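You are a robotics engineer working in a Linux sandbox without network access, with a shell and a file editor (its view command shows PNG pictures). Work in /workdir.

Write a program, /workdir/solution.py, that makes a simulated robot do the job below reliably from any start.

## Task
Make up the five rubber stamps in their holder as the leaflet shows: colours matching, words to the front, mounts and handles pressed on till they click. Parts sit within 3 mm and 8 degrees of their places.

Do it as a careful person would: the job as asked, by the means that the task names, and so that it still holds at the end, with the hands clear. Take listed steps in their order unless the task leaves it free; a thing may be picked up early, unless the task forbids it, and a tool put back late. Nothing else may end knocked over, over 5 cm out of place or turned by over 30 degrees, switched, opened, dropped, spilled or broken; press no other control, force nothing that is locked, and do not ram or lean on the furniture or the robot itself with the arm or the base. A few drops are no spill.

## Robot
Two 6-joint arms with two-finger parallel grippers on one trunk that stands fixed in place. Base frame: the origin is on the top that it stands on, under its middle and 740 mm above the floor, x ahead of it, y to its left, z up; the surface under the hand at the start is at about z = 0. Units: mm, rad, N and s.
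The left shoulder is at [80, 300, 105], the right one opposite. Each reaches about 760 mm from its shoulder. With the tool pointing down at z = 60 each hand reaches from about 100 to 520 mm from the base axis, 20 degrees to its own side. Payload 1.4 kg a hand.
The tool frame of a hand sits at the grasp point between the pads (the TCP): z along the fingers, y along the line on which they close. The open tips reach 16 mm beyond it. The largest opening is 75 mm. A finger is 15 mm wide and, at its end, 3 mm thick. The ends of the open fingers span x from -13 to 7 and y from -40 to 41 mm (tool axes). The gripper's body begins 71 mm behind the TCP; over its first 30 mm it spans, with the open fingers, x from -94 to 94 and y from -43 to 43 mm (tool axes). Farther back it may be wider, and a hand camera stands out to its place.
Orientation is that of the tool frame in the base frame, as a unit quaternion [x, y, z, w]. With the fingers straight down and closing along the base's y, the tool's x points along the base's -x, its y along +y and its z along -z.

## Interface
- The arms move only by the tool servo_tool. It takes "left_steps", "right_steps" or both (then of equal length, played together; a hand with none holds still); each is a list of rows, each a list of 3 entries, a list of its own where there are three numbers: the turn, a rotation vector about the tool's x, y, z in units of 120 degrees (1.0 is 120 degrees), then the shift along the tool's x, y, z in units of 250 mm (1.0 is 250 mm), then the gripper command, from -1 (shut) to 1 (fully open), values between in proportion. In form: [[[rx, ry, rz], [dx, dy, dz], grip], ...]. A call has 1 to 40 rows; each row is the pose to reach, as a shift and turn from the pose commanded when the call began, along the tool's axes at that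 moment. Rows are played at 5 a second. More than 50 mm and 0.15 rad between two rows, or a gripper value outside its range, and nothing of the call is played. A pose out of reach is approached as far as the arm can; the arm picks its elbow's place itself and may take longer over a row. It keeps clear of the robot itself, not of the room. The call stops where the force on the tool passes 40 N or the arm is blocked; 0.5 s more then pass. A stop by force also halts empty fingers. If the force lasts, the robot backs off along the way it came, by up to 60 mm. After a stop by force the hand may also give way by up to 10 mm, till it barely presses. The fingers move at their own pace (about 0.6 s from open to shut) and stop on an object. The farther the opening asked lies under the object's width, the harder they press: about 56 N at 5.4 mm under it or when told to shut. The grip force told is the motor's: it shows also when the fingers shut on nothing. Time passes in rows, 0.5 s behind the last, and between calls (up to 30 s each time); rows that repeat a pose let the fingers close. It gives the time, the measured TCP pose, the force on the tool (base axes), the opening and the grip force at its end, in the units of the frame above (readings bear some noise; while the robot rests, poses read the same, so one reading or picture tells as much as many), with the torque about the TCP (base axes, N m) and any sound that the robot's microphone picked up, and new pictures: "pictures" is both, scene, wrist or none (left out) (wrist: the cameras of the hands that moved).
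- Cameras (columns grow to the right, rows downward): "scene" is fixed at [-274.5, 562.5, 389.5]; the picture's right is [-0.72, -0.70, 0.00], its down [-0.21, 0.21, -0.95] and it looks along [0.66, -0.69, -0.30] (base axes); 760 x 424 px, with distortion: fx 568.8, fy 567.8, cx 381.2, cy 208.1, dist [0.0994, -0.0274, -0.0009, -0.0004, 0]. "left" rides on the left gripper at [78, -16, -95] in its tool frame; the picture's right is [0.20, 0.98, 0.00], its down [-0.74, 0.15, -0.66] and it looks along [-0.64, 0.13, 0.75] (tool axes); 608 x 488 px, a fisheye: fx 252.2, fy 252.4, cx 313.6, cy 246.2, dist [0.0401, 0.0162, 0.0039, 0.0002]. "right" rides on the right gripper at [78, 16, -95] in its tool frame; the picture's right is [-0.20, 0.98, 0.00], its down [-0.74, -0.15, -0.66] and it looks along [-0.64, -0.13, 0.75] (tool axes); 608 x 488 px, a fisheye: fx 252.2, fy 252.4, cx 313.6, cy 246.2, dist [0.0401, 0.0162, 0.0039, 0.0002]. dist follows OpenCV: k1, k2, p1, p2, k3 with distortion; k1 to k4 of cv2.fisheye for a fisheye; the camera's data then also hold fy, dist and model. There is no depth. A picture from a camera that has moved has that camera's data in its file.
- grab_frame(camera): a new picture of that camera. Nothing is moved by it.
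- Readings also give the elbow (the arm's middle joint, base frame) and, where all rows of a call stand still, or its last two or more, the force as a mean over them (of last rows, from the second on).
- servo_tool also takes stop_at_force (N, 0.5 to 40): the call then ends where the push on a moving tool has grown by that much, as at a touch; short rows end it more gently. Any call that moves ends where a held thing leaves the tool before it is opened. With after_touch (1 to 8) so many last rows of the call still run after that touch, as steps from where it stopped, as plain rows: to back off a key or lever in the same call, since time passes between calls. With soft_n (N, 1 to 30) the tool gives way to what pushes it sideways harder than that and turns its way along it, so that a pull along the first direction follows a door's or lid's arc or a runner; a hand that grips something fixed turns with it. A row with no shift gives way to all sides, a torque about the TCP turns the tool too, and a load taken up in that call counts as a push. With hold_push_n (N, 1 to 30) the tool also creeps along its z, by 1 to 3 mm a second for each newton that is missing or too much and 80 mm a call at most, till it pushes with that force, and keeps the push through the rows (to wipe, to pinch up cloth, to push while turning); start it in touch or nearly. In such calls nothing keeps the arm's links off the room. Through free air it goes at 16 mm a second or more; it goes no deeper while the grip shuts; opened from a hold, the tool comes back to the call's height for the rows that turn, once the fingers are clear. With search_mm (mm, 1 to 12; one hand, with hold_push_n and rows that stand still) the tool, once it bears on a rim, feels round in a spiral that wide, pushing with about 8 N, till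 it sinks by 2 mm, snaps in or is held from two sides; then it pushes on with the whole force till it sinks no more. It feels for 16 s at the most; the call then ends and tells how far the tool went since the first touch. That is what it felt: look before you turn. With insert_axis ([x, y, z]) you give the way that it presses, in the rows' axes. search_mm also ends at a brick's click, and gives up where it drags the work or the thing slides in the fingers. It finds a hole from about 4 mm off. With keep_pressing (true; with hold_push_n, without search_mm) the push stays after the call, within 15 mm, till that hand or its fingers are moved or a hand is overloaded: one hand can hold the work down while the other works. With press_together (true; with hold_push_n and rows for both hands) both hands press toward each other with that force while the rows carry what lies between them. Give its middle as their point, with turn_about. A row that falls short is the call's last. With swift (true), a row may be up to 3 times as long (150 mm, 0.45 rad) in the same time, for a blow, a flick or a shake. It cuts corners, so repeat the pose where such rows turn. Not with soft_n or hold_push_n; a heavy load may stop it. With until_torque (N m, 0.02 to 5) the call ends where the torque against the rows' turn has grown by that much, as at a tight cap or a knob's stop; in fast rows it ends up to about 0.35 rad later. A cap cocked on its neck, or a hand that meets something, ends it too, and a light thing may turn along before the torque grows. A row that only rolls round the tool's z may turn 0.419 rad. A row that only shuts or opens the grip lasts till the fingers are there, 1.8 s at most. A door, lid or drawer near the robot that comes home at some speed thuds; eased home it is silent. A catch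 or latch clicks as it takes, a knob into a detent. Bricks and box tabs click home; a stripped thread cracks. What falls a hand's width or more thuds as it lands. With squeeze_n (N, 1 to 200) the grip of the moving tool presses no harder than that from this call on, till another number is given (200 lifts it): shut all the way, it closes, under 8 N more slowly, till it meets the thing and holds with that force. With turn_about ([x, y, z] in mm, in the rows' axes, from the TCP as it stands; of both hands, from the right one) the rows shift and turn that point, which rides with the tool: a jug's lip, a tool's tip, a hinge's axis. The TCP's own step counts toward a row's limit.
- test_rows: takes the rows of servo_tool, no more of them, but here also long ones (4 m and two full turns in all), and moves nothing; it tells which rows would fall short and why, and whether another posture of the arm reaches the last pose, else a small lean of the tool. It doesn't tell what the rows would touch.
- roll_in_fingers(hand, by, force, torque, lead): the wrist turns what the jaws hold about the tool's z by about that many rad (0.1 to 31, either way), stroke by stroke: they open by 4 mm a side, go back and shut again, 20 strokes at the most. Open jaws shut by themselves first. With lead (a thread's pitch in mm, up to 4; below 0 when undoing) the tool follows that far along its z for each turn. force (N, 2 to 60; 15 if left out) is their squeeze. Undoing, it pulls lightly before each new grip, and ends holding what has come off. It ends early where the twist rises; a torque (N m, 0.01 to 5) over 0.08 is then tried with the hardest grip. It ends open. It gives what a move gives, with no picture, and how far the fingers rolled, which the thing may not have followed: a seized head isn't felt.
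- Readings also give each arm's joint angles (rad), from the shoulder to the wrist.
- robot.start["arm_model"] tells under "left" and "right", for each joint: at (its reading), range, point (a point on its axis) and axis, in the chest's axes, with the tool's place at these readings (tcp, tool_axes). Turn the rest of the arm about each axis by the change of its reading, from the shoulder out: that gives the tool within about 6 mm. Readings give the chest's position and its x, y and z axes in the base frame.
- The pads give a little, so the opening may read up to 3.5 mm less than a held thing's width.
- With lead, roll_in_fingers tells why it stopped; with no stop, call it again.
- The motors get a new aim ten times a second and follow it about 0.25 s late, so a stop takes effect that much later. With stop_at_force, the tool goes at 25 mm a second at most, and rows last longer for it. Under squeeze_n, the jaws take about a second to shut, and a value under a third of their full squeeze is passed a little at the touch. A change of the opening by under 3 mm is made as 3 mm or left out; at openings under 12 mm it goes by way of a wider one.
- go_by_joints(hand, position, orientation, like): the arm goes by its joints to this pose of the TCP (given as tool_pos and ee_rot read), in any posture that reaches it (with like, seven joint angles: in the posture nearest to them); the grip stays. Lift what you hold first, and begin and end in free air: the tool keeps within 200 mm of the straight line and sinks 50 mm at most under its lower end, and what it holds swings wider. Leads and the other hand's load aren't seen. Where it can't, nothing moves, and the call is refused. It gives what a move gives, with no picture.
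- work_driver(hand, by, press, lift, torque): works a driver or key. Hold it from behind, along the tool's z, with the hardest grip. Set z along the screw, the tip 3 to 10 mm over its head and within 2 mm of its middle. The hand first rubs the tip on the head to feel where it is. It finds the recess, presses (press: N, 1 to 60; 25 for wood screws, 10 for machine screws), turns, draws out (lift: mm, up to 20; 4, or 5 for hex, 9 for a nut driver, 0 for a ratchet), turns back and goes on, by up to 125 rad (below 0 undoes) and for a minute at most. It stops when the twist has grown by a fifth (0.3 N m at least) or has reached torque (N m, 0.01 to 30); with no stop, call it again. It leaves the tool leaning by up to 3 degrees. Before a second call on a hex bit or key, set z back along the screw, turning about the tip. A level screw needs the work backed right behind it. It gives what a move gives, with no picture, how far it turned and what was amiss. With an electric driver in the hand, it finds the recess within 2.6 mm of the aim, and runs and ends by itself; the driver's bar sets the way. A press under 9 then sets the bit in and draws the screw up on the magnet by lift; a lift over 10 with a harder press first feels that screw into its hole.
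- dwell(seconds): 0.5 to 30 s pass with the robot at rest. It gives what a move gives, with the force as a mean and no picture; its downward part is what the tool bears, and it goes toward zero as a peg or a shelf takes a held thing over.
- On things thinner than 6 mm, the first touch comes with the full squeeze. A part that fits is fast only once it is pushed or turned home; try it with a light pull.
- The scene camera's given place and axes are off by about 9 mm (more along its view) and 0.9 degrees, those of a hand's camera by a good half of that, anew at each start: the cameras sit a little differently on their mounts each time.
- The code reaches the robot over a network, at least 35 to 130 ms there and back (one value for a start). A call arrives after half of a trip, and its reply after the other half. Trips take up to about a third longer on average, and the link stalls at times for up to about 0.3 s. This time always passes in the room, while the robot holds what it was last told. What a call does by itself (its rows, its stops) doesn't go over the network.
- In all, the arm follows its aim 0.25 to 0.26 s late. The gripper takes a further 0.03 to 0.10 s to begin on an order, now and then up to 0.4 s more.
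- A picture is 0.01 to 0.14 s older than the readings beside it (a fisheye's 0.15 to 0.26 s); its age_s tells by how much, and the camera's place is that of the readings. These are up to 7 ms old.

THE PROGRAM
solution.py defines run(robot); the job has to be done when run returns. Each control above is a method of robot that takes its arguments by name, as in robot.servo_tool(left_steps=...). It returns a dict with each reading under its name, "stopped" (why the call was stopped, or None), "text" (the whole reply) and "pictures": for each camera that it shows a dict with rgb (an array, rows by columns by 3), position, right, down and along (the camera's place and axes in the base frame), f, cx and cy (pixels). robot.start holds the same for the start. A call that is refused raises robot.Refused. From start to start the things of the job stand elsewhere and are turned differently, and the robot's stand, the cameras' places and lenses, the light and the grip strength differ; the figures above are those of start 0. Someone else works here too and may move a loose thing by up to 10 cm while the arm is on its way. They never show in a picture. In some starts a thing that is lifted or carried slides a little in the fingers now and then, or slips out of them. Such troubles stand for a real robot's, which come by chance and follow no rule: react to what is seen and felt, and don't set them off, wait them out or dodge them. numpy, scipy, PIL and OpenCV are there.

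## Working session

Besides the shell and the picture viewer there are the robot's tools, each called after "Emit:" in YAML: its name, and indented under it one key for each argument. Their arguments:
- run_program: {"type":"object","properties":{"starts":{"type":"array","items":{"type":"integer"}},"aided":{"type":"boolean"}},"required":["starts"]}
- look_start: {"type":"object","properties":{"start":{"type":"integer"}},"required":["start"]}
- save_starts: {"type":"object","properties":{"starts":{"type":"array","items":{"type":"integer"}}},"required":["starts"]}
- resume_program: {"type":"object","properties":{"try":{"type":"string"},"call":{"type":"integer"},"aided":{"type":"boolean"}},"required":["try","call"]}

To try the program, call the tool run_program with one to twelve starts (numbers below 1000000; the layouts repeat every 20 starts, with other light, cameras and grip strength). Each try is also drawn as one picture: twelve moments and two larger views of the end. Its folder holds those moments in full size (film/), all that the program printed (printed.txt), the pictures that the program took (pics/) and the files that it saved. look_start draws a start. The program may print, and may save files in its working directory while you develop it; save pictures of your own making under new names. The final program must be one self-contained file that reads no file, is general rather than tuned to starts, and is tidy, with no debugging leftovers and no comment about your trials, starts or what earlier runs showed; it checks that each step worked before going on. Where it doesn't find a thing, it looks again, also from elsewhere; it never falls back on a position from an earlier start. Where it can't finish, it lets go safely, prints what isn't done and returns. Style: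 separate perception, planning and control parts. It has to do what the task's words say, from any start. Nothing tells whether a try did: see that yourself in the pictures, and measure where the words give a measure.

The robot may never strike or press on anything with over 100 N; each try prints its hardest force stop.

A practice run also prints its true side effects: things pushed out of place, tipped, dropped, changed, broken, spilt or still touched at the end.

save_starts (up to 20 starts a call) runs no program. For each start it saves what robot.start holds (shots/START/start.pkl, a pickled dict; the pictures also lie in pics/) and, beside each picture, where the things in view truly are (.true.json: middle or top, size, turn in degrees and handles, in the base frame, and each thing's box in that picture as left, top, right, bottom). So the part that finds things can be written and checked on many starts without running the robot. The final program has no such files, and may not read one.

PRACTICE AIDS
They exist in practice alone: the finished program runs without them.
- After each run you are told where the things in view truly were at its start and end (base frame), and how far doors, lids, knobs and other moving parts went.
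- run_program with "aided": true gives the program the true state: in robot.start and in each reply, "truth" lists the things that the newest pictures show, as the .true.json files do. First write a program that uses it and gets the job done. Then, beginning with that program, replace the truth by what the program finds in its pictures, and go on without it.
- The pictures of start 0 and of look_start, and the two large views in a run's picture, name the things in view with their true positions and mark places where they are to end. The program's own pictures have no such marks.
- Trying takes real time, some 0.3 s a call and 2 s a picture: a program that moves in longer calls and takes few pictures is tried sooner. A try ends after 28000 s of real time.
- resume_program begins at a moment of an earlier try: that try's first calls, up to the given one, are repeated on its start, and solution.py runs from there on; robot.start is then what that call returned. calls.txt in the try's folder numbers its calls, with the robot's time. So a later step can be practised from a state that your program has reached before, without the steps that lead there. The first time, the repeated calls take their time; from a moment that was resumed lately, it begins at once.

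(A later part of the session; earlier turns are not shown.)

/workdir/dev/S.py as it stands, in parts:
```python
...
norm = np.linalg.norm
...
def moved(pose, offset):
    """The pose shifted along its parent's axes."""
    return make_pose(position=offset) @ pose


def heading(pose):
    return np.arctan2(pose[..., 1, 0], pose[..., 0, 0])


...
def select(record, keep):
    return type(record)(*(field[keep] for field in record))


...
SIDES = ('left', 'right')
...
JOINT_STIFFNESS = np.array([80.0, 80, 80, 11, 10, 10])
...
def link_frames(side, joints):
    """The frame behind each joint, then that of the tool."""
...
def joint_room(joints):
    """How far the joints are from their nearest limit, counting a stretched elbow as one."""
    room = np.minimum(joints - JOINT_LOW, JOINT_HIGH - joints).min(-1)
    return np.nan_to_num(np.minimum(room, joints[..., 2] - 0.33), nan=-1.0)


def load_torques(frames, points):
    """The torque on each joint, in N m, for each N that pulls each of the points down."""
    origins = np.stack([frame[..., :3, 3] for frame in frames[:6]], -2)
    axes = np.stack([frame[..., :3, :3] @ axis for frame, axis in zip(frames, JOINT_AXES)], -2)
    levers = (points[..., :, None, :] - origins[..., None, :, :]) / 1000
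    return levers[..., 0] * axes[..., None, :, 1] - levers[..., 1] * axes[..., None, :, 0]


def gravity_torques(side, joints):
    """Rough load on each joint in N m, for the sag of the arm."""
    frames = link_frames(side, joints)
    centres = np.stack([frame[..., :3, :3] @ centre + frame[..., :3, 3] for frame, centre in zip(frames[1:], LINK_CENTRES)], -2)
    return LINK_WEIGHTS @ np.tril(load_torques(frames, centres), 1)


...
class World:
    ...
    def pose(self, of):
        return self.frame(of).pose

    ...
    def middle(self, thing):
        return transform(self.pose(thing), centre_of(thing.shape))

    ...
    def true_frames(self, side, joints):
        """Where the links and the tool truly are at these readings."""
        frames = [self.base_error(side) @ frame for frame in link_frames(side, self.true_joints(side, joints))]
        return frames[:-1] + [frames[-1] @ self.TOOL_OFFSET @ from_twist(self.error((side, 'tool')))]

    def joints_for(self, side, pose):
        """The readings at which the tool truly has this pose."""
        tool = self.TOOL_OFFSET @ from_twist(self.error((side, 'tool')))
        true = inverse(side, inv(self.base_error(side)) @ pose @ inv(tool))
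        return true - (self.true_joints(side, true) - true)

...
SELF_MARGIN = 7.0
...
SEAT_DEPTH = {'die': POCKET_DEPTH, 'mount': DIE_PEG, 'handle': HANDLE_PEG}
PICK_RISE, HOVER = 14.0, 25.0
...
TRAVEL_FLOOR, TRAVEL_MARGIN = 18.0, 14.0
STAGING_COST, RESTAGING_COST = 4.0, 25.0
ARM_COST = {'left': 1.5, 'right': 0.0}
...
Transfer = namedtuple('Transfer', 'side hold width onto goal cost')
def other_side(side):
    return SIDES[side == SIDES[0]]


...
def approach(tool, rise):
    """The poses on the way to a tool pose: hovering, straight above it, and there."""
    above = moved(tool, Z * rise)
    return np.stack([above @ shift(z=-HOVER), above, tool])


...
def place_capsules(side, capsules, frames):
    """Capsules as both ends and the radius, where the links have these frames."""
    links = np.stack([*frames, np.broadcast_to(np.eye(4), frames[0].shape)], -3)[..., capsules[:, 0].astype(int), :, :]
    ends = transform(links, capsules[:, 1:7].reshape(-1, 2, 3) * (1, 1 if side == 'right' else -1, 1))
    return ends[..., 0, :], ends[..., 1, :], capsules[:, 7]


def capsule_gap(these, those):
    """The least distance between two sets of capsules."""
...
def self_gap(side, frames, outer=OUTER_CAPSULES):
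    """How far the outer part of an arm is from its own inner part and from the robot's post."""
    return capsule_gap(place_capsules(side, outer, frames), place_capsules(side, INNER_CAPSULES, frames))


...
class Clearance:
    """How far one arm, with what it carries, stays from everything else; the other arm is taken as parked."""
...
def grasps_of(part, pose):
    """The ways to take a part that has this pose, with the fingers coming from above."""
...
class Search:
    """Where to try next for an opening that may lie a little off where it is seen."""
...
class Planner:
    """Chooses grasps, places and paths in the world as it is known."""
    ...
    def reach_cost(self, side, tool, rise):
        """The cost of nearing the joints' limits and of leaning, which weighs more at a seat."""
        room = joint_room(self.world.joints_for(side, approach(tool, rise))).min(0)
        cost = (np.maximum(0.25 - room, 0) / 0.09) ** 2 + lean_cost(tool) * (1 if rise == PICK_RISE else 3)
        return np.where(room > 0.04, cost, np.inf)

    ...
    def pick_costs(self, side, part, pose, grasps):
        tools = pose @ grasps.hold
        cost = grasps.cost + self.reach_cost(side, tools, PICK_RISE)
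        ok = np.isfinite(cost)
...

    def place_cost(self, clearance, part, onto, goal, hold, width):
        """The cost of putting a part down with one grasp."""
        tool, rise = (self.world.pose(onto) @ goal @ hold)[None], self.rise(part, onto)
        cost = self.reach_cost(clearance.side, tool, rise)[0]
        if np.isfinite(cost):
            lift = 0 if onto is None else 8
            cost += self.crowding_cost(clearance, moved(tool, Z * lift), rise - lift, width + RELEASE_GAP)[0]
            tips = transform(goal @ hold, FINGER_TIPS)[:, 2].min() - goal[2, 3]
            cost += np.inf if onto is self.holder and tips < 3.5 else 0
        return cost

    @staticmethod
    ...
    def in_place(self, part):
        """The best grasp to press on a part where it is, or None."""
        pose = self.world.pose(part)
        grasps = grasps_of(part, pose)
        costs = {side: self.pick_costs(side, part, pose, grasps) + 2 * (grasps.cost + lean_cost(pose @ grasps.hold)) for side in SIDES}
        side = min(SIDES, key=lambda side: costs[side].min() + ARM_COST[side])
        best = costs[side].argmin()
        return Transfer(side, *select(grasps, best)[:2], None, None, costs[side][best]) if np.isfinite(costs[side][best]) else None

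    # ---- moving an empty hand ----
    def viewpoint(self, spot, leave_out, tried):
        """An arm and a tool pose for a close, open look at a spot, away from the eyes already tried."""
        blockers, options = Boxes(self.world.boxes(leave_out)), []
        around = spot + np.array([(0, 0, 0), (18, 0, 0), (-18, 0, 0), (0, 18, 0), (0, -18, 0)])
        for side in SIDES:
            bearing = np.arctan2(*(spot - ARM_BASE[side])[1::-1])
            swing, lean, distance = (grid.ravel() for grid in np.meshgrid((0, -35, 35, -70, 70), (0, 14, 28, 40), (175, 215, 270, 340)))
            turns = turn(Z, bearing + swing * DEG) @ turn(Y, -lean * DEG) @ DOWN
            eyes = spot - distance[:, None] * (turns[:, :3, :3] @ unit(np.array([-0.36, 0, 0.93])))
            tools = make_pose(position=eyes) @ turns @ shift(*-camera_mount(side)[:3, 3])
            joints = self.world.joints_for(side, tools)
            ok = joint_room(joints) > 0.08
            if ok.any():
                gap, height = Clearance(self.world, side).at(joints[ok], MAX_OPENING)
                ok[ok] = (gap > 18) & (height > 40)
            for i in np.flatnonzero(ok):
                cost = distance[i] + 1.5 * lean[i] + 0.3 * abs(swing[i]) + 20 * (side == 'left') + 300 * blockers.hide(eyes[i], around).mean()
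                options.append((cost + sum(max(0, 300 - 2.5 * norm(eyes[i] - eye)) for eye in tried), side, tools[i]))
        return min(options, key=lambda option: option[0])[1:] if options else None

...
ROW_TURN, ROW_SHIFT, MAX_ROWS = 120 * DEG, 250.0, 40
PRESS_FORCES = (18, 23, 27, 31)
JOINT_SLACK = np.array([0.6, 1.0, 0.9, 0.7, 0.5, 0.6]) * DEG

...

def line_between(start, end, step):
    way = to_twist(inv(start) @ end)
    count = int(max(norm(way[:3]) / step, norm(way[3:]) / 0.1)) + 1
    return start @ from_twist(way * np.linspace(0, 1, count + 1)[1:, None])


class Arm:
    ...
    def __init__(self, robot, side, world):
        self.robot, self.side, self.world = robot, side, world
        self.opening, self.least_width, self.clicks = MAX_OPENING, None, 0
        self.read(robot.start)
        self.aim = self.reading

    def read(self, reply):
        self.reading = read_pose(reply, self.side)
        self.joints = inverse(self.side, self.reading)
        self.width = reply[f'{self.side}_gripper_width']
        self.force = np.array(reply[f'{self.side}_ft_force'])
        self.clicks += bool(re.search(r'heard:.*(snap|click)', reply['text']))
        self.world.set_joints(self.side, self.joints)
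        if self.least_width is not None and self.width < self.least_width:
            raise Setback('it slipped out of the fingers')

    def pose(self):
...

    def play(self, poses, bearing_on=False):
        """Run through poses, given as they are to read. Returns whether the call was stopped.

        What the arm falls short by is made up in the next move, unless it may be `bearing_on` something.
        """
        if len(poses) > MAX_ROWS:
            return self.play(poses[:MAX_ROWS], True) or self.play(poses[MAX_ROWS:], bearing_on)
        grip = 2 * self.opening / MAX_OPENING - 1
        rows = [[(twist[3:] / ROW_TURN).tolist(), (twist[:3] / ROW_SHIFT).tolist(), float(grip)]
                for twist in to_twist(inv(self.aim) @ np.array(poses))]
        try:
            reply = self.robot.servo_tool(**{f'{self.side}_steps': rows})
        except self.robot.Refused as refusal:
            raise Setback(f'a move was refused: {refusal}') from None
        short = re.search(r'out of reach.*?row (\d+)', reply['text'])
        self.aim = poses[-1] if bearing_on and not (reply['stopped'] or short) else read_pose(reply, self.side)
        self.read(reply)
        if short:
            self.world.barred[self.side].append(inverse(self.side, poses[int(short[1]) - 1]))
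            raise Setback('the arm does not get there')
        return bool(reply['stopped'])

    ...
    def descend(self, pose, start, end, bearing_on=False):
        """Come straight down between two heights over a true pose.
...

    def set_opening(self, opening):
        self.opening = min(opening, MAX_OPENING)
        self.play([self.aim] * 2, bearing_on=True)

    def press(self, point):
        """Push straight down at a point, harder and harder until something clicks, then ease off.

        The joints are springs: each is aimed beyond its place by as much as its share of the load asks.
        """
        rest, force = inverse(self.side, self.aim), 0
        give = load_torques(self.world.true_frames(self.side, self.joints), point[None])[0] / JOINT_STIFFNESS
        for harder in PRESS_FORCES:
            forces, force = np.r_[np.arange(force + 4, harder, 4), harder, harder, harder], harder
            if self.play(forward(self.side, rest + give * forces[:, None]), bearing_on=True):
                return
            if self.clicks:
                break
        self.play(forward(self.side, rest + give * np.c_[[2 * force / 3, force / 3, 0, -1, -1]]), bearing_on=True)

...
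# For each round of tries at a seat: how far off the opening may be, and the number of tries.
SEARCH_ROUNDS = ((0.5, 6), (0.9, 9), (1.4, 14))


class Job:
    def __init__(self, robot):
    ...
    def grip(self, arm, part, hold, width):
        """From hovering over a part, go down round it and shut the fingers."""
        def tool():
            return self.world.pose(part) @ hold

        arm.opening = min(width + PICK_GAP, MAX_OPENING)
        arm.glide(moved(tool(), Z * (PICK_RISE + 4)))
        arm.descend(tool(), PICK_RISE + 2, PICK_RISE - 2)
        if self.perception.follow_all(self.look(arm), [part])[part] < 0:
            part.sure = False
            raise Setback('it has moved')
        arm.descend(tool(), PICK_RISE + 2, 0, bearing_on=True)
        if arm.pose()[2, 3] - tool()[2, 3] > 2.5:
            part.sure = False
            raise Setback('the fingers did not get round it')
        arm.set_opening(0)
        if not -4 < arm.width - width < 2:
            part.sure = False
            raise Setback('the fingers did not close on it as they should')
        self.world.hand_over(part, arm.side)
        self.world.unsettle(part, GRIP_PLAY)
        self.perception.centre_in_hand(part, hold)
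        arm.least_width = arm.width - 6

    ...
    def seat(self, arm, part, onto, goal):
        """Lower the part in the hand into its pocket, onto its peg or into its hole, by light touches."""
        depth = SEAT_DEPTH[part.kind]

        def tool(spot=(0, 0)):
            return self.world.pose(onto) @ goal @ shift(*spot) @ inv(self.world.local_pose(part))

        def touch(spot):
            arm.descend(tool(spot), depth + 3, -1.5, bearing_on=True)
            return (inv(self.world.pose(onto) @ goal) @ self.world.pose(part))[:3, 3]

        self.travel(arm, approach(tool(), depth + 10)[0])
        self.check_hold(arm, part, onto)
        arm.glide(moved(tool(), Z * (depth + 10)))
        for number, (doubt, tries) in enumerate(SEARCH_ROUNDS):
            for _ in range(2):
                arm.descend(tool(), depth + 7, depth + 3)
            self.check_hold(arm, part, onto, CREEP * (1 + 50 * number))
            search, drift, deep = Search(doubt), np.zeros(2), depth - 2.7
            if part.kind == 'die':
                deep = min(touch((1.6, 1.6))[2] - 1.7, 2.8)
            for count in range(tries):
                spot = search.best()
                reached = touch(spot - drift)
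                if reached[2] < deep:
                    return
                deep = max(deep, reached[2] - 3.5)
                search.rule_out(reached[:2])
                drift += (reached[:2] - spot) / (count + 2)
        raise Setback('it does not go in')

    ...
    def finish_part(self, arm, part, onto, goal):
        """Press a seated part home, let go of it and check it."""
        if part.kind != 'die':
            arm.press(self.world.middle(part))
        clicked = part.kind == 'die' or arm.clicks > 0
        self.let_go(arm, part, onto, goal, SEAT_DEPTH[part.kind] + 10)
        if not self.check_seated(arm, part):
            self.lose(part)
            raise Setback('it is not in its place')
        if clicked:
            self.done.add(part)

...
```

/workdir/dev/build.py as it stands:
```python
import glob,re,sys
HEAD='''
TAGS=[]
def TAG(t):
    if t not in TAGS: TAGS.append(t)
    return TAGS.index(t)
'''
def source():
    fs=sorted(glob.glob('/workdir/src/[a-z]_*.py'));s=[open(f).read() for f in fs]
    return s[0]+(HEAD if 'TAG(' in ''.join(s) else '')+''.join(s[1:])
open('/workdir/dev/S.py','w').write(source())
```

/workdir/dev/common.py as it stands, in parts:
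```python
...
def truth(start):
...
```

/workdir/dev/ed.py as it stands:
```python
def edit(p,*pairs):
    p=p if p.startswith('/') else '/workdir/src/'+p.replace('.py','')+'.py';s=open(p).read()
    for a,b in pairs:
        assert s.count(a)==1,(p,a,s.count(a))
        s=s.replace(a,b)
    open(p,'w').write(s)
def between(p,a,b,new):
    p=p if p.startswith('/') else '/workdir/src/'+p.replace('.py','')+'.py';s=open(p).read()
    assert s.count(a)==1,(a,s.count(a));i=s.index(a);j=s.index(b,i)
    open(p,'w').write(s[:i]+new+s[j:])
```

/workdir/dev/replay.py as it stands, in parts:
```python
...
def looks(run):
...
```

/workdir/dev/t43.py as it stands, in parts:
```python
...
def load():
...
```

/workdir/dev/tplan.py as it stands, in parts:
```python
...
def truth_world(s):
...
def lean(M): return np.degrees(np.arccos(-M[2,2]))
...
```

```bash
cd /workdir/dev; cat > t49.py <<'E'
from replay import *
for run in sys.argv[1:]:
    last=0
    for L in looks(run):
        J=L['joints'][L['side']]
        if J[2]<.95: print(run,L['i'],L['tag'],L['side'][0],J.round(2),'calls',L['call']-last)
        last=L['call']
E
python t49.py 019_start1 019_start19 019_start7 | cut -c1-120; sed -n 258,268p ../runs/019_start1/calls.txt; python tplan.py 2>&1 | head -3; cat tplan.py
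```

```text
019_start1 44 view<locate r [-0.07  1.11  0.5   1.14  1.57  0.02] calls 18
019_start19 56 pick r [ 0.22  1.08  0.52  1.15  1.45 -0.18] calls 6
019_start19 57 pick r [ 0.21  0.87  0.92  0.8   1.42 -0.17] calls 5
019_start19 58 grip r [ 0.21  0.97  0.85  0.81  1.42 -0.15] calls 4
019_start19 61 grip r [ 0.21  0.98  0.84  0.81  1.42 -0.16] calls 4
019_start19 69 view<locate r [-0.05  0.88  0.76  1.11  1.56  0.03] calls 4
019_start19 70 pick r [0.02 0.9  0.84 1.03 1.82 0.49] calls 4
019_start19 71 grip r [0.01 0.99 0.79 1.01 1.81 0.48] calls 4
019_start19 72 view<locate r [-0.06  0.91  0.74  1.12  1.57  0.02] calls 9
019_start19 73 pick r [0.02 0.9  0.81 1.05 1.81 0.5 ] calls 4
019_start19 74 grip r [0.01 0.99 0.77 1.02 1.81 0.48] calls 4
019_start19 75 view<locate r [-0.05  0.9   0.76  1.11  1.57  0.02] calls 9
019_start19 76 pick r [0.02 0.9  0.81 1.05 1.81 0.49] calls 4
019_start19 77 grip r [0.01 0.99 0.77 1.02 1.81 0.49] calls 4
019_start19 78 view<locate r [-0.05  0.9   0.75  1.1   1.57  0.03] calls 9
019_start19 79 pick r [0.02 0.92 0.78 1.08 1.81 0.49] calls 4
019_start19 80 grip r [0.01 1.   0.75 1.03 1.81 0.48] calls 4
019_start19 87 view<locate r [0.09 0.82 0.82 1.36 1.56 0.01] calls 4
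019_start19 93 view<locate r [-0.15  0.87  0.75  1.38  1.56  0.02] calls 4
019_start19 102 view<locate r [-0.06  0.9   0.73  1.11  1.55  0.02] calls 4
019_start19 103 pick r [0.02 0.93 0.8  1.06 1.82 0.5 ] calls 4
019_start19 104 grip r [0.01 0.99 0.76 1.03 1.81 0.48] calls 4
019_start19 105 view<locate r [-0.05  0.93  0.71  1.13  1.57  0.03] calls 9
019_start19 106 pick r [0.02 0.91 0.79 1.07 1.81 0.49] calls 3
019_start19 107 grip r [0.01 1.   0.76 1.03 1.81 0.49] calls 4
019_start19 108 view<locate r [-0.06  0.93  0.7   1.13  1.57  0.03] calls 9
019_start19 109 pick r [0.02 0.92 0.78 1.07 1.81 0.49] calls 3
019_start19 110 grip r [0.01 0.99 0.77 1.01 1.81 0.48] calls 4
019_start19 154 view<check_seated l [-1.33  0.62  0.93  1.35  1.55  0.14] calls 5
019_start7 20 view<locate r [ 0.72  0.81  0.87  1.22  1.52 -0.05] calls 4
019_start7 37 pick r [0.63 0.92 0.74 1.19 1.77 0.64] calls 5
019_start7 38 grip r [0.62 0.98 0.75 1.12 1.77 0.63] calls 4
258 485.8 s servo_tool
259 488.2 s servo_tool
260 491.6 s servo_tool
261 492.6 s dwell
262 493.7 s dwell
263 495.1 s dwell
264 496.2 s dwell
265 497.2 s dwell
266 498.2 s dwell
267 498.3 s grab_frame
from common import *
LF={0:(614,-197,-91),1:(545,76,-45),5:(622,-136,-90),7:(638,-237,-90),9:(566,-216,-89),12:(488,113,-43),13:(466,70,-45),15:(496,94,-44),16:(561,-22,-47),17:(637,-233,-90),18:(539,-3,-45),19:(507,105,-46),6:(505,-175,-90),2:(510,100,-45)}
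PARK={'left':(5,170,195,22),'right':(-30,200,195,22)}
def truth_world(s):
    w=new_world(s);tr=truth(s);T={t.name:t for t in w.things};c=spread(1,1)
    x,y,a=LF.get(s%20,(620,-200,-90));w.put(T['leaflet'],None,shift(x,y)@turn(Z,a*DEG)@shift(0,-96.5),c)
    for t in w.things:
        if t.name in tr: w.put(t,None,tr[t.name],c)
        elif t.kind=='handle':
            if tr.get('lying',[0])[0]==t.colour: w.put(t,None,shift(*tr['lying'][1][:2])@turn(Z,tr['lying'][2]*DEG)@resting_poses('handle',t.colour)[0],c)
            else: w.put(t,None,tr['rack']@shift(62*(('red','yellow','white','blue','green').index(t.colour)-2),0,6),c)
    for h in SIDES: w.joints[h]=inverse(h,polar_pose(h,*PARK[h]))
    return w,T
def lean(M): return np.degrees(np.arccos(-M[2,2]))
def sim(s):
    w,T=truth_world(s);pl=Planner(w);out=[];t0=time.time();c=spread(1,1);nroute=0
    for t in w.things[3:]:
        o=t.kind[0]+t.colour[0]+':'
        if not t.known or not pl.seat_of(t)[0].known: out.append(o+'?');continue
        for k in range(3):
            v=pl.viewpoint(transform(w.pose(t),centre_of(t.shape)),[t],[])
            if v is None: o+='NOVIEW '
            tf=pl.transfer(t)
            if tf is None: o+='NOPLAN';break
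            h=tf.side;g=other_side(h);w.joints[g]=inverse(g,polar_pose(g,*PARK[g]));P=w.pose(t)@tf.hold
            q=w.joints_for(h,approach(P,PICK_RISE)[0]);r=pl.route(h,q,75)
            if r is None: o+='NOROUTE1 '
            w.joints[h]=q;w.put(t,h,inv(tf.hold),c);G=w.pose(tf.onto)@tf.goal@tf.hold
            q=w.joints_for(h,approach(G,pl.rise(t,tf.onto))[0]);r2=pl.route(h,q,tf.width)
            if r2 is None: o+='NOROUTE2 '
            w.joints[h]=q;w.put(t,tf.onto,tf.goal,c);o+='%s%.0f'%(h[0].upper(),tf.cost)+('(%.0f/%.0f)'%(lean(P),lean(G)) if max(lean(P),lean(G))>15 else '')
            nroute+=len(r if r is not None else [])+len(r2 if r2 is not None else [])
            if tf.onto is not None: break
        if not o.endswith(':R0'): out.append(o)
    print(s,'%.0fs'%(time.time()-t0),nroute,*out,flush=True)
if __name__=='__main__':
    for s in map(int,sys.argv[1:]): sim(s)
```

```bash
cd /workdir/dev; python - <<'E'
from ed import *
edit('c_kinematics',("joints[..., 2] - 0.33","joints[..., 2] - 0.45"),
("def gravity_torques(","""def give_under_load(frames, point):
    \"\"\"How far each joint has to be aimed beyond its place for each N that the arm presses down with at a point.\"\"\"
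    return load_torques(frames, point[None])[0] / JOINT_STIFFNESS


def gravity_torques("""))
edit('g_planning',("ok = joint_room(joints) > 0.08\n","ok = (joint_room(joints) > 0.08) & (joints[:, 2] > 0.68)\n"),
("STAGING_COST, RESTAGING_COST","PRESS_FORCES = (18, 23, 27, 31)\nSTAGING_COST, RESTAGING_COST"),
("""            cost += np.inf if onto is self.holder and tips < 3.5 else 0
        return cost
""","""            if onto is self.holder and tips < 3.5 or onto in self.world.things[3:] and not self.can_press(clearance.side, tool[0]):
                return np.inf
        return cost

    def can_press(self, side, tool):
        \"\"\"Whether the arm may be aimed as far beyond a tool pose as the hardest press asks.\"\"\"
        joints = self.world.joints_for(side, tool)
        joints = joints + PRESS_FORCES[-1] * give_under_load(link_frames(side, joints), tool[:3, 3])
        return joint_room(joints) > 0.02 and self_gap(side, link_frames(side, joints)) > SELF_MARGIN
"""),
("""        side = min(SIDES, key=lambda side: costs[side].min() + ARM_COST[side])
        best = costs[side].argmin()
        return Transfer(side, *select(grasps, best)[:2], None, None, costs[side][best]) if np.isfinite(costs[side][best]) else None
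""","""        options = (Transfer(side, grasps.hold[i], grasps.width[i], None, None, cost[i] + ARM_COST[side])
                   for side, cost in costs.items() for i in np.flatnonzero(np.isfinite(cost)))
        return next((grasp for grasp in sorted(options, key=lambda grasp: grasp.cost) if self.can_press(grasp.side, pose @ grasp.hold)), None)
"""))
edit('h_control',("PRESS_FORCES = (18, 23, 27, 31)\n",""),
("""        self.read(robot.start)
        self.aim = self.reading
""","""        self.read(robot.start)
        self.aim = self.reading
"""),
("""        self.force = np.array(reply[f'{self.side}_ft_force'])
""","""        self.force = np.array(reply[f'{self.side}_ft_force'])
        if reply.get('stopped'):
            self.aim = self.reading
"""),
("""        if len(poses) > MAX_ROWS:
""","""        poses = [*line_between(self.aim, poses[0], 45, 0.14), *poses[1:]]
        if len(poses) > MAX_ROWS:
"""),
("def line_between(start, end, step):","def line_between(start, end, step, angle=0.1):"),("norm(way[3:]) / 0.1))","norm(way[3:]) / angle))"),
("not (reply['stopped'] or short) else","not short else"),
("load_torques(self.world.true_frames(self.side, self.joints), point[None])[0] / JOINT_STIFFNESS","give_under_load(self.world.true_frames(self.side, self.joints), point)"),
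("""    def set_opening(self""","""    def sink(self, pose):
        \"\"\"Go on down to the height of a true pose without turning back, and return how far above it the tool ends.\"\"\"
        for _ in range(2):
            drop = self.pose()[2, 3] - pose[2, 3]
            if drop > 0.6:
                poses = line_between(self.aim, moved(self.aim, -Z * min(drop, 6)), 1.0)
                self.play([*poses, poses[-1]], bearing_on=True)
        return self.pose()[2, 3] - pose[2, 3]

    def set_opening(self"""))
edit('i_job',("""        arm.descend(tool(), PICK_RISE + 2, 0, bearing_on=True)
        if arm.pose()[2, 3] - tool()[2, 3] > 2.5:
""","""        arm.descend(tool(), PICK_RISE + 2, PICK_RISE - 2)
        arm.descend(tool(), PICK_RISE + 2, 3, bearing_on=True)
        if arm.sink(tool()) > 2.5:
"""),
("""            search, drift, deep = Search(doubt), np.zeros(2), depth - 2.7
            if part.kind == 'die':
                deep = min(touch((1.6, 1.6))[2] - 1.7, 2.8)
            for count in range(tries):
                spot = search.best()
                reached = touch(spot - drift)
                if reached[2] < deep:
                    return
                deep = max(deep, reached[2] - 3.5)
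""","""            search, drift = Search(doubt), np.zeros(2)
            if part.kind == 'die':
                rim = max(rim, touch((2.2, 2.2))[2])
            for count in range(tries):
                spot = search.best()
                reached = touch(spot - drift)
                if reached[2] < np.clip(rim - drop, lowest, highest):
                    return
                rim = max(rim, reached[2])
"""),
("""        depth = SEAT_DEPTH[part.kind]

        def tool(spot""","""        depth, rim, (drop, lowest, highest) = SEAT_DEPTH[part.kind], 0, GONE_IN[part.kind]

        def tool(spot"""),
("SEARCH_ROUNDS = ((0.5, 6), (0.9, 9), (1.4, 14))\n","""SEARCH_ROUNDS = ((0.5, 6), (0.9, 9), (1.4, 14))
# A part has gone in when it ends this far under its highest touch, and within these limits of height over its seat.
GONE_IN = {'die': (1.7, 1.5, 2.8), 'mount': (3.5, 3.3, 5.0), 'handle': (3.5, 7.3, 9.0)}
"""),
("""        if part.kind != 'die':
            arm.press(self.world.middle(part))
""","""        if part.kind != 'die':
            with suppress(Setback):
                arm.press(self.world.middle(part))
"""))
E
python build.py; export OMP_NUM_THREADS=1; (python tplan.py 0 1 2 3 4 5 6 7 8 9 > /tmp/a.txt &  python tplan.py 10 11 12 13 14 15 16 17 18 19 > /tmp/b.txt; wait); cat /tmp/a.txt /tmp/b.txt
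```

```text
0 15s 42 dr:L3 dg:L6R0 dy:L9(20/20)R0 mb:R1 mr:R2 hr:L16(44/37)
1 16s 44 db:R22(30/30)R0 dg:R1 dw:L7R2 mb:R5(22/22) mr:R12(37/37)R0 mw:R3 hr:R1 hg:R1
2 17s 48 db:R1 dr:R4 dy:L7R0 dw:R1 mb:R8(22/22)R0 mr:R9(22/22) my:R2 mw:R2
3 12s 38 db:L3 dr:L2 dg:L7R0 dy:R1 dw:R1
4 15s 45 db:L8R0 dg:R2 dy:L7R0 dw:R1 mb:R2 mr:R2 hb:R1
5 14s 44 db:L3 dr:L3 dg:L8R0 dy:L7R0 hr:R2 hy:R1
6 9s 29 db:L6(22/22) mb:? mw:? hb:? hr:R2 hg:R5(22/22) hy:R2 hw:?
7 16s 48 dr:R2 dg:L7R0 dy:R5(22/22) dw:L7R0 hr:R1 hg:R20R18(37/44)
8 16s 44 dr:L6(22/22) dy:R1 dw:L7R0 mb:R4
9 12s 42 dg:R5(22/22) dy:L7R0 mb:R2 mr:R2
10 19s 51 db:L2 dr:L6R0 dg:L7R0 dy:L9(22/22)R0 dw:R1 hb:R1 hr:R2 hy:R1 hw:R1
11 17s 46 dg:L7R0 dy:L7R0 dw:R4 mr:R2 mg:R6(20/20)
12 27s 41 db:L2 dg:NOROUTE1 NOROUTE2 R0 dw:L7R1 mb:R5 mr:R12(30/30)R0 mw:R2 hb:R1 hr:R1 hg:R1 hy:R1 hw:R1
13 30s 53 db:L2 dr:L16(30/30)R1 dy:NOPLAN dw:L7R0 mr:R5(22/22) my:R5R5R5
14 18s 48 db:L2 dr:L6(22/22) dg:R1 dy:L6R0 mb:R2 mr:R2 hb:R1 hr:L17(44/37)
15 19s 51 db:L3 dr:R1 dg:R1 dy:R4R0 dw:L18(30/30)R0 mb:R12(30/30)R0 mr:R17(44/44)R0 my:R8(22/22)R0 mw:R2 hg:R1 hw:R1
16 15s 44 dg:L7R0 dw:? mb:R6(20/20) mr:R29(44/44)R0 my:R3 mw:? hg:R1 hw:R2
17 21s 55 db:R2 dg:L9(22/22)R0 dy:L7R0 dw:R1 mr:R8(22/22)R0 hr:R22(22/22)R15(44/37)
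18 15s 44 db:? dy:L7R0 dw:R4 mb:? mr:R5(22/22) my:R5R0 hb:R4 hw:R1
19 27s 49 db:R7 dy:L5 mb:R9(30/30) mr:R7(20/20) hg:R23(22/22)R15(44/37)
```

```bash
cd /workdir/dev; cat > t50.py <<'E'
from tplan import *
for s,name in ((13,'yellow die'),(12,'green die'),(1,'blue die'),(15,'white die'),(13,'red die')):
    w,T=truth_world(s);pl=Planner(w);t=T[name];P=w.pose(t);print(s,name,P[:2,3],heading(P)/DEG,{k:v[:2,3].tolist() for k,v in truth(s).items() if k!='lying' and k!=name and norm(v[:2,3]-P[:2,3])<170})
    g=grasps_of(t,P)
    for side in SIDES:
        tools=P@g.hold;rc=pl.reach_cost(side,tools,PICK_RISE);ok=np.isfinite(rc)
        if not ok.any(): print('  ',side,'no reach');continue
        J=w.joints_for(side,approach(tools[ok],PICK_RISE));sg=self_gap(side,link_frames(side,J));pc=pl.pick_costs(side,t,P,g)[ok]
        for k in np.argsort(-sg.min(0))[:2].tolist()+[pc.argmin()]: print('  ',side,'lean %.0f'%lean(tools[ok][k]),sg[:,k].round(),pc[k].round(),(J[2,k]/DEG).round())
E
python t50.py
```

```text
13 yellow die [  14. -161.] -59.99999999999999 {}
   left lean 22 [34. 34. 31.] inf [-99.  34.  85.  44.  76. -37.]
   left lean 22 [37. 35. 31.] inf [-98.  35.  83.  45.  77. -36.]
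   left lean 20 [ 1. -4. -8.] inf [ -84.   34.   91.   47.  108. -116.]
   right lean 10 [11.  5.  3.] inf [142. -20. 148.  56.  99. -68.]
   right lean 30 [2. 3. 0.] inf [133. -30. 151.  57. 120.  84.]
   right lean 0 [ 3. -4. -5.] inf [ 93. -21. 146.  55.  90.  63.]
12 green die [38. 94.] 41.0 {'blue die': [-78.0, 144.0], 'red die': [154.0, 111.0], 'white die': [100.0, 148.0]}
   left lean 30 [40. 32. 24.] 3.0 [-83. -24. 149.  38. 114.  52.]
   left lean 30 [34. 31. 24.] 7.0 [-81. -25. 149.  39. 115.  54.]
   left lean 30 [45. 27. 19.] 2.0 [-85. -23. 148.  36. 114.  50.]
   right lean 14 [21. 26. 22.] 5.0 [ 91.  30.  90.  51. 101.  50.]
   right lean 22 [20. 25. 19.] 1.0 [ 96.  24. 100.  44. 108.  53.]
   right lean 7 [19. 23. 18.] 0.0 [91. 32. 87. 57. 95. 49.]
1 blue die [ 71. 161.] 164.0 {'yellow die': [185.0, 75.0]}
   left lean 10 [20.  7.  2.] inf [-93.  -2. 134.  58.  88.  13.]
   left lean 20 [15.  8.  2.] inf [-94.   5. 132.  63.  86.  12.]
   left lean 0 [ -4. -17. -19.] inf [-90. -15. 143.  53.  90.  16.]
   right lean 30 [22. 18. 16.] 15.0 [88. 28. 96. 26. 88. -3.]
   right lean 30 [21. 16. 14.] 14.0 [88. 27. 98. 25. 88. -3.]
   right lean 30 [21. 16. 14.] 14.0 [88. 27. 98. 25. 88. -3.]
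15 white die [129. 241.] -115.0 {'blue die': [192.0, 194.0]}
   left lean 30 [28. 15. 17.] inf [-31.  10. 133.  67.  93.  -5.]
   left lean 44 [32. 15. 19.] inf [-31.  25. 126.  74.  94.  -4.]
   left lean 30 [23. 10. 13.] 9.0 [-31.   9. 134.  67.  93.  -6.]
   right lean 44 [22.  5.  9.] inf [66. 69. 39. 71. 46. 92.]
   right lean 44 [20.  2.  0.] inf [ 73.  49.  64.  44.  51. -56.]
   right lean 44 [22.  5.  9.] inf [66. 69. 39. 71. 46. 92.]
13 red die [150. 221.] 19.0 {'blue die': [133.0, 122.0]}
   left lean 44 [56. 44. 46.] inf [ -5.  24. 126.  71. 107. -18.]
   left lean 30 [48. 43. 46.] inf [ -8.  10. 133.  65. 103. -24.]
   left lean 30 [19. 10. 12.] 8.0 [-57.  13. 129.  67.  83.  12.]
   right lean 44 [38. 20. 19.] inf [ 71.  39.  82.  30.  55. -46.]
   right lean 37 [36. 18. 15.] inf [ 73.  42.  74.  40.  61. -47.]
   right lean 22 [12. -0. -5.] inf [ 79.  53.  52.  56.  79. -28.]
```

```bash
cd /workdir/dev; cat > t51.py <<'E'
from tplan import *
G=[];N=[]
for f in sorted(glob.glob('/workdir/runs/02[12]_start*/probe.pkl')):
    for sd,path,text,oj in pickle.load(open(f,'rb')):
        mm=re.search(r'\(row (\d+): ([^;]*)',text);o=other_side(sd);oa=place_capsules(o,np.r_[INNER_CAPSULES[-2:],OUTER_CAPSULES],link_frames(o,oj))
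        k=int(mm[1])-1 if mm else 40
        g=capsule_gap(place_capsules(sd,OUTER_CAPSULES,link_frames(sd,path)),oa)
        if mm and 'other' in mm[2]: G.append(g[k])
        if k>0: N.append(g[:k].min())
print(np.sort(G).round(),np.sort(N)[:30].round())
w,T=truth_world(13);pl=Planner(w);t=T['yellow die'];P=w.pose(t);g=grasps_of(t,P)
for side in SIDES:
    tools=P@g.hold;rc=pl.reach_cost(side,tools,PICK_RISE);ok=np.isfinite(rc);J=w.joints_for(side,approach(tools[ok],PICK_RISE));sg=self_gap(side,link_frames(side,J));c=Clearance(w,side,[t])
    og=capsule_gap(place_capsules(side,OUTER_CAPSULES,link_frames(side,J)),c.other_arm)
    for k in np.argsort(-sg.min(0))[:8]: print(side,'lean %.0f'%lean(tools[ok][k]),rc[ok][k].round(),sg[:,k].round(),og[:,k].round(),(J[2,k]/DEG).round(),c.at(J[:,k],50))
E
python t51.py
```

```text
[-10.  -4.  -3.  -2.   4.] [-14. -13. -12. -10. -10.  -7.  -7.  -6.  -6.  -5.  -3.  -3.  -1.  -1.  -0.   1.   1.   2.   2.   2.   3.   4.   6.   7.   7.   7.   8.   8.   8.  10.]
left lean 22 1.0 [34. 34. 31.] [10.  9. 13.] [-99.  34.  85.  44.  76. -37.] (array([-24.92, -26.04, -22.36]), array([43.93, 20.75,  6.75]))
left lean 22 1.0 [37. 35. 31.] [5. 4. 7.] [-98.  35.  83.  45.  77. -36.] (array([-30.17, -31.28, -27.64]), array([43.93, 20.75,  6.75]))
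left lean 14 0.0 [44. 35. 26.] [-12. -11.  -7.] [-97.  40.  74.  55.  82. -36.] (array([-46.95, -45.73, -42.42]), array([45.1 , 20.84,  6.84]))
left lean 30 2.0 [25. 26. 25.] [-2. -3.  3.] [-100.   37.   80.   46.   65.  -54.] (array([-37.04, -37.69, -32.49]), array([42.27, 20.62,  6.62]))
left lean 22 1.0 [41. 28. 25.] [-0. -2.  2.] [-98.  36.  81.  45.  77. -35.] (array([-35.49, -36.58, -32.88]), array([43.93, 20.75,  6.75]))
left lean 30 2.0 [27. 26. 24.] [18. 15. 19.] [-99.  32.  89.  35.  72. -35.] (array([-16.67, -20.24, -16.21]), array([42.27, 20.62,  6.62]))
left lean 14 0.0 [44. 29. 23.] [-17. -16. -13.] [-96.  41.  71.  56.  82. -35.] (array([-52.16, -50.89, -47.53]), array([45.1 , 20.84,  6.84]))
left lean 30 2.0 [23. 25. 22.] [24. 20. 24.] [-100.   31.   91.   34.   71.  -36.] (array([-11.29, -14.83, -10.85]), array([42.27, 20.62,  6.62]))
right lean 10 4.0 [11.  5.  3.] [374. 375. 378.] [142. -20. 148.  56.  99. -68.] (array([ 3.94, -2.37, -4.07]), array([45.5 , 20.88,  6.88]))
right lean 30 3.0 [2. 3. 0.] [359. 353. 355.] [133. -30. 151.  57. 120.  84.] (array([-4.62, -4.4 , -6.6 ]), array([42.27, 20.62,  6.62]))
right lean 0 0.0 [ 8.  2. -1.] [345. 348. 350.] [131. -25. 149.  56.  90. -79.] (array([ 1.39, -4.78, -8.09]), array([45.9, 20.9,  6.9]))
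right lean 10 2.0 [ 8.  1. -1.] [369. 369. 372.] [139. -21. 149.  56.  99. -70.] (array([ 0.69, -5.93, -8.11]), array([45.5 , 20.88,  6.88]))
right lean 30 4.0 [15.  2. -2.] [354. 350. 349.] [133. -22. 147.  63. 119. 104.] (array([ 8.48, -5.  , -9.17]), array([42.27, 20.62,  6.62]))
right lean 30 2.0 [ 2. -1. -3.] [356. 349. 351.] [130. -31. 151.  56. 120.  81.] (array([-5.49, -8.19, -9.63]), array([42.27, 20.62,  6.62]))
right lean 7 0.0 [ 7.  1. -4.] [328. 332. 333.] [122. -26. 148.  58.  83. -88.] (array([ -0.07,  -6.32, -10.65]), array([45.7 , 20.88,  6.88]))
right lean 22 1.0 [ 3. -2. -4.] [323. 319. 320.] [113. -27. 148.  56. 112.  82.] (array([ -3.51,  -9.44, -10.82]), array([43.93, 20.75,  6.75]))
```

```bash
cd /workdir; cat solution.py; wc -l src/*
```

```text
import sys; sys.path.insert(0,'/workdir/dev')
from exp7 import run
   126 src/a_geometry.py
   285 src/b_shapes.py
    84 src/c_kinematics.py
   204 src/d_world.py
   251 src/e_vision.py
   357 src/f_perception.py
   425 src/g_planning.py
   142 src/h_control.py
   324 src/i_job.py
  2198 total
```

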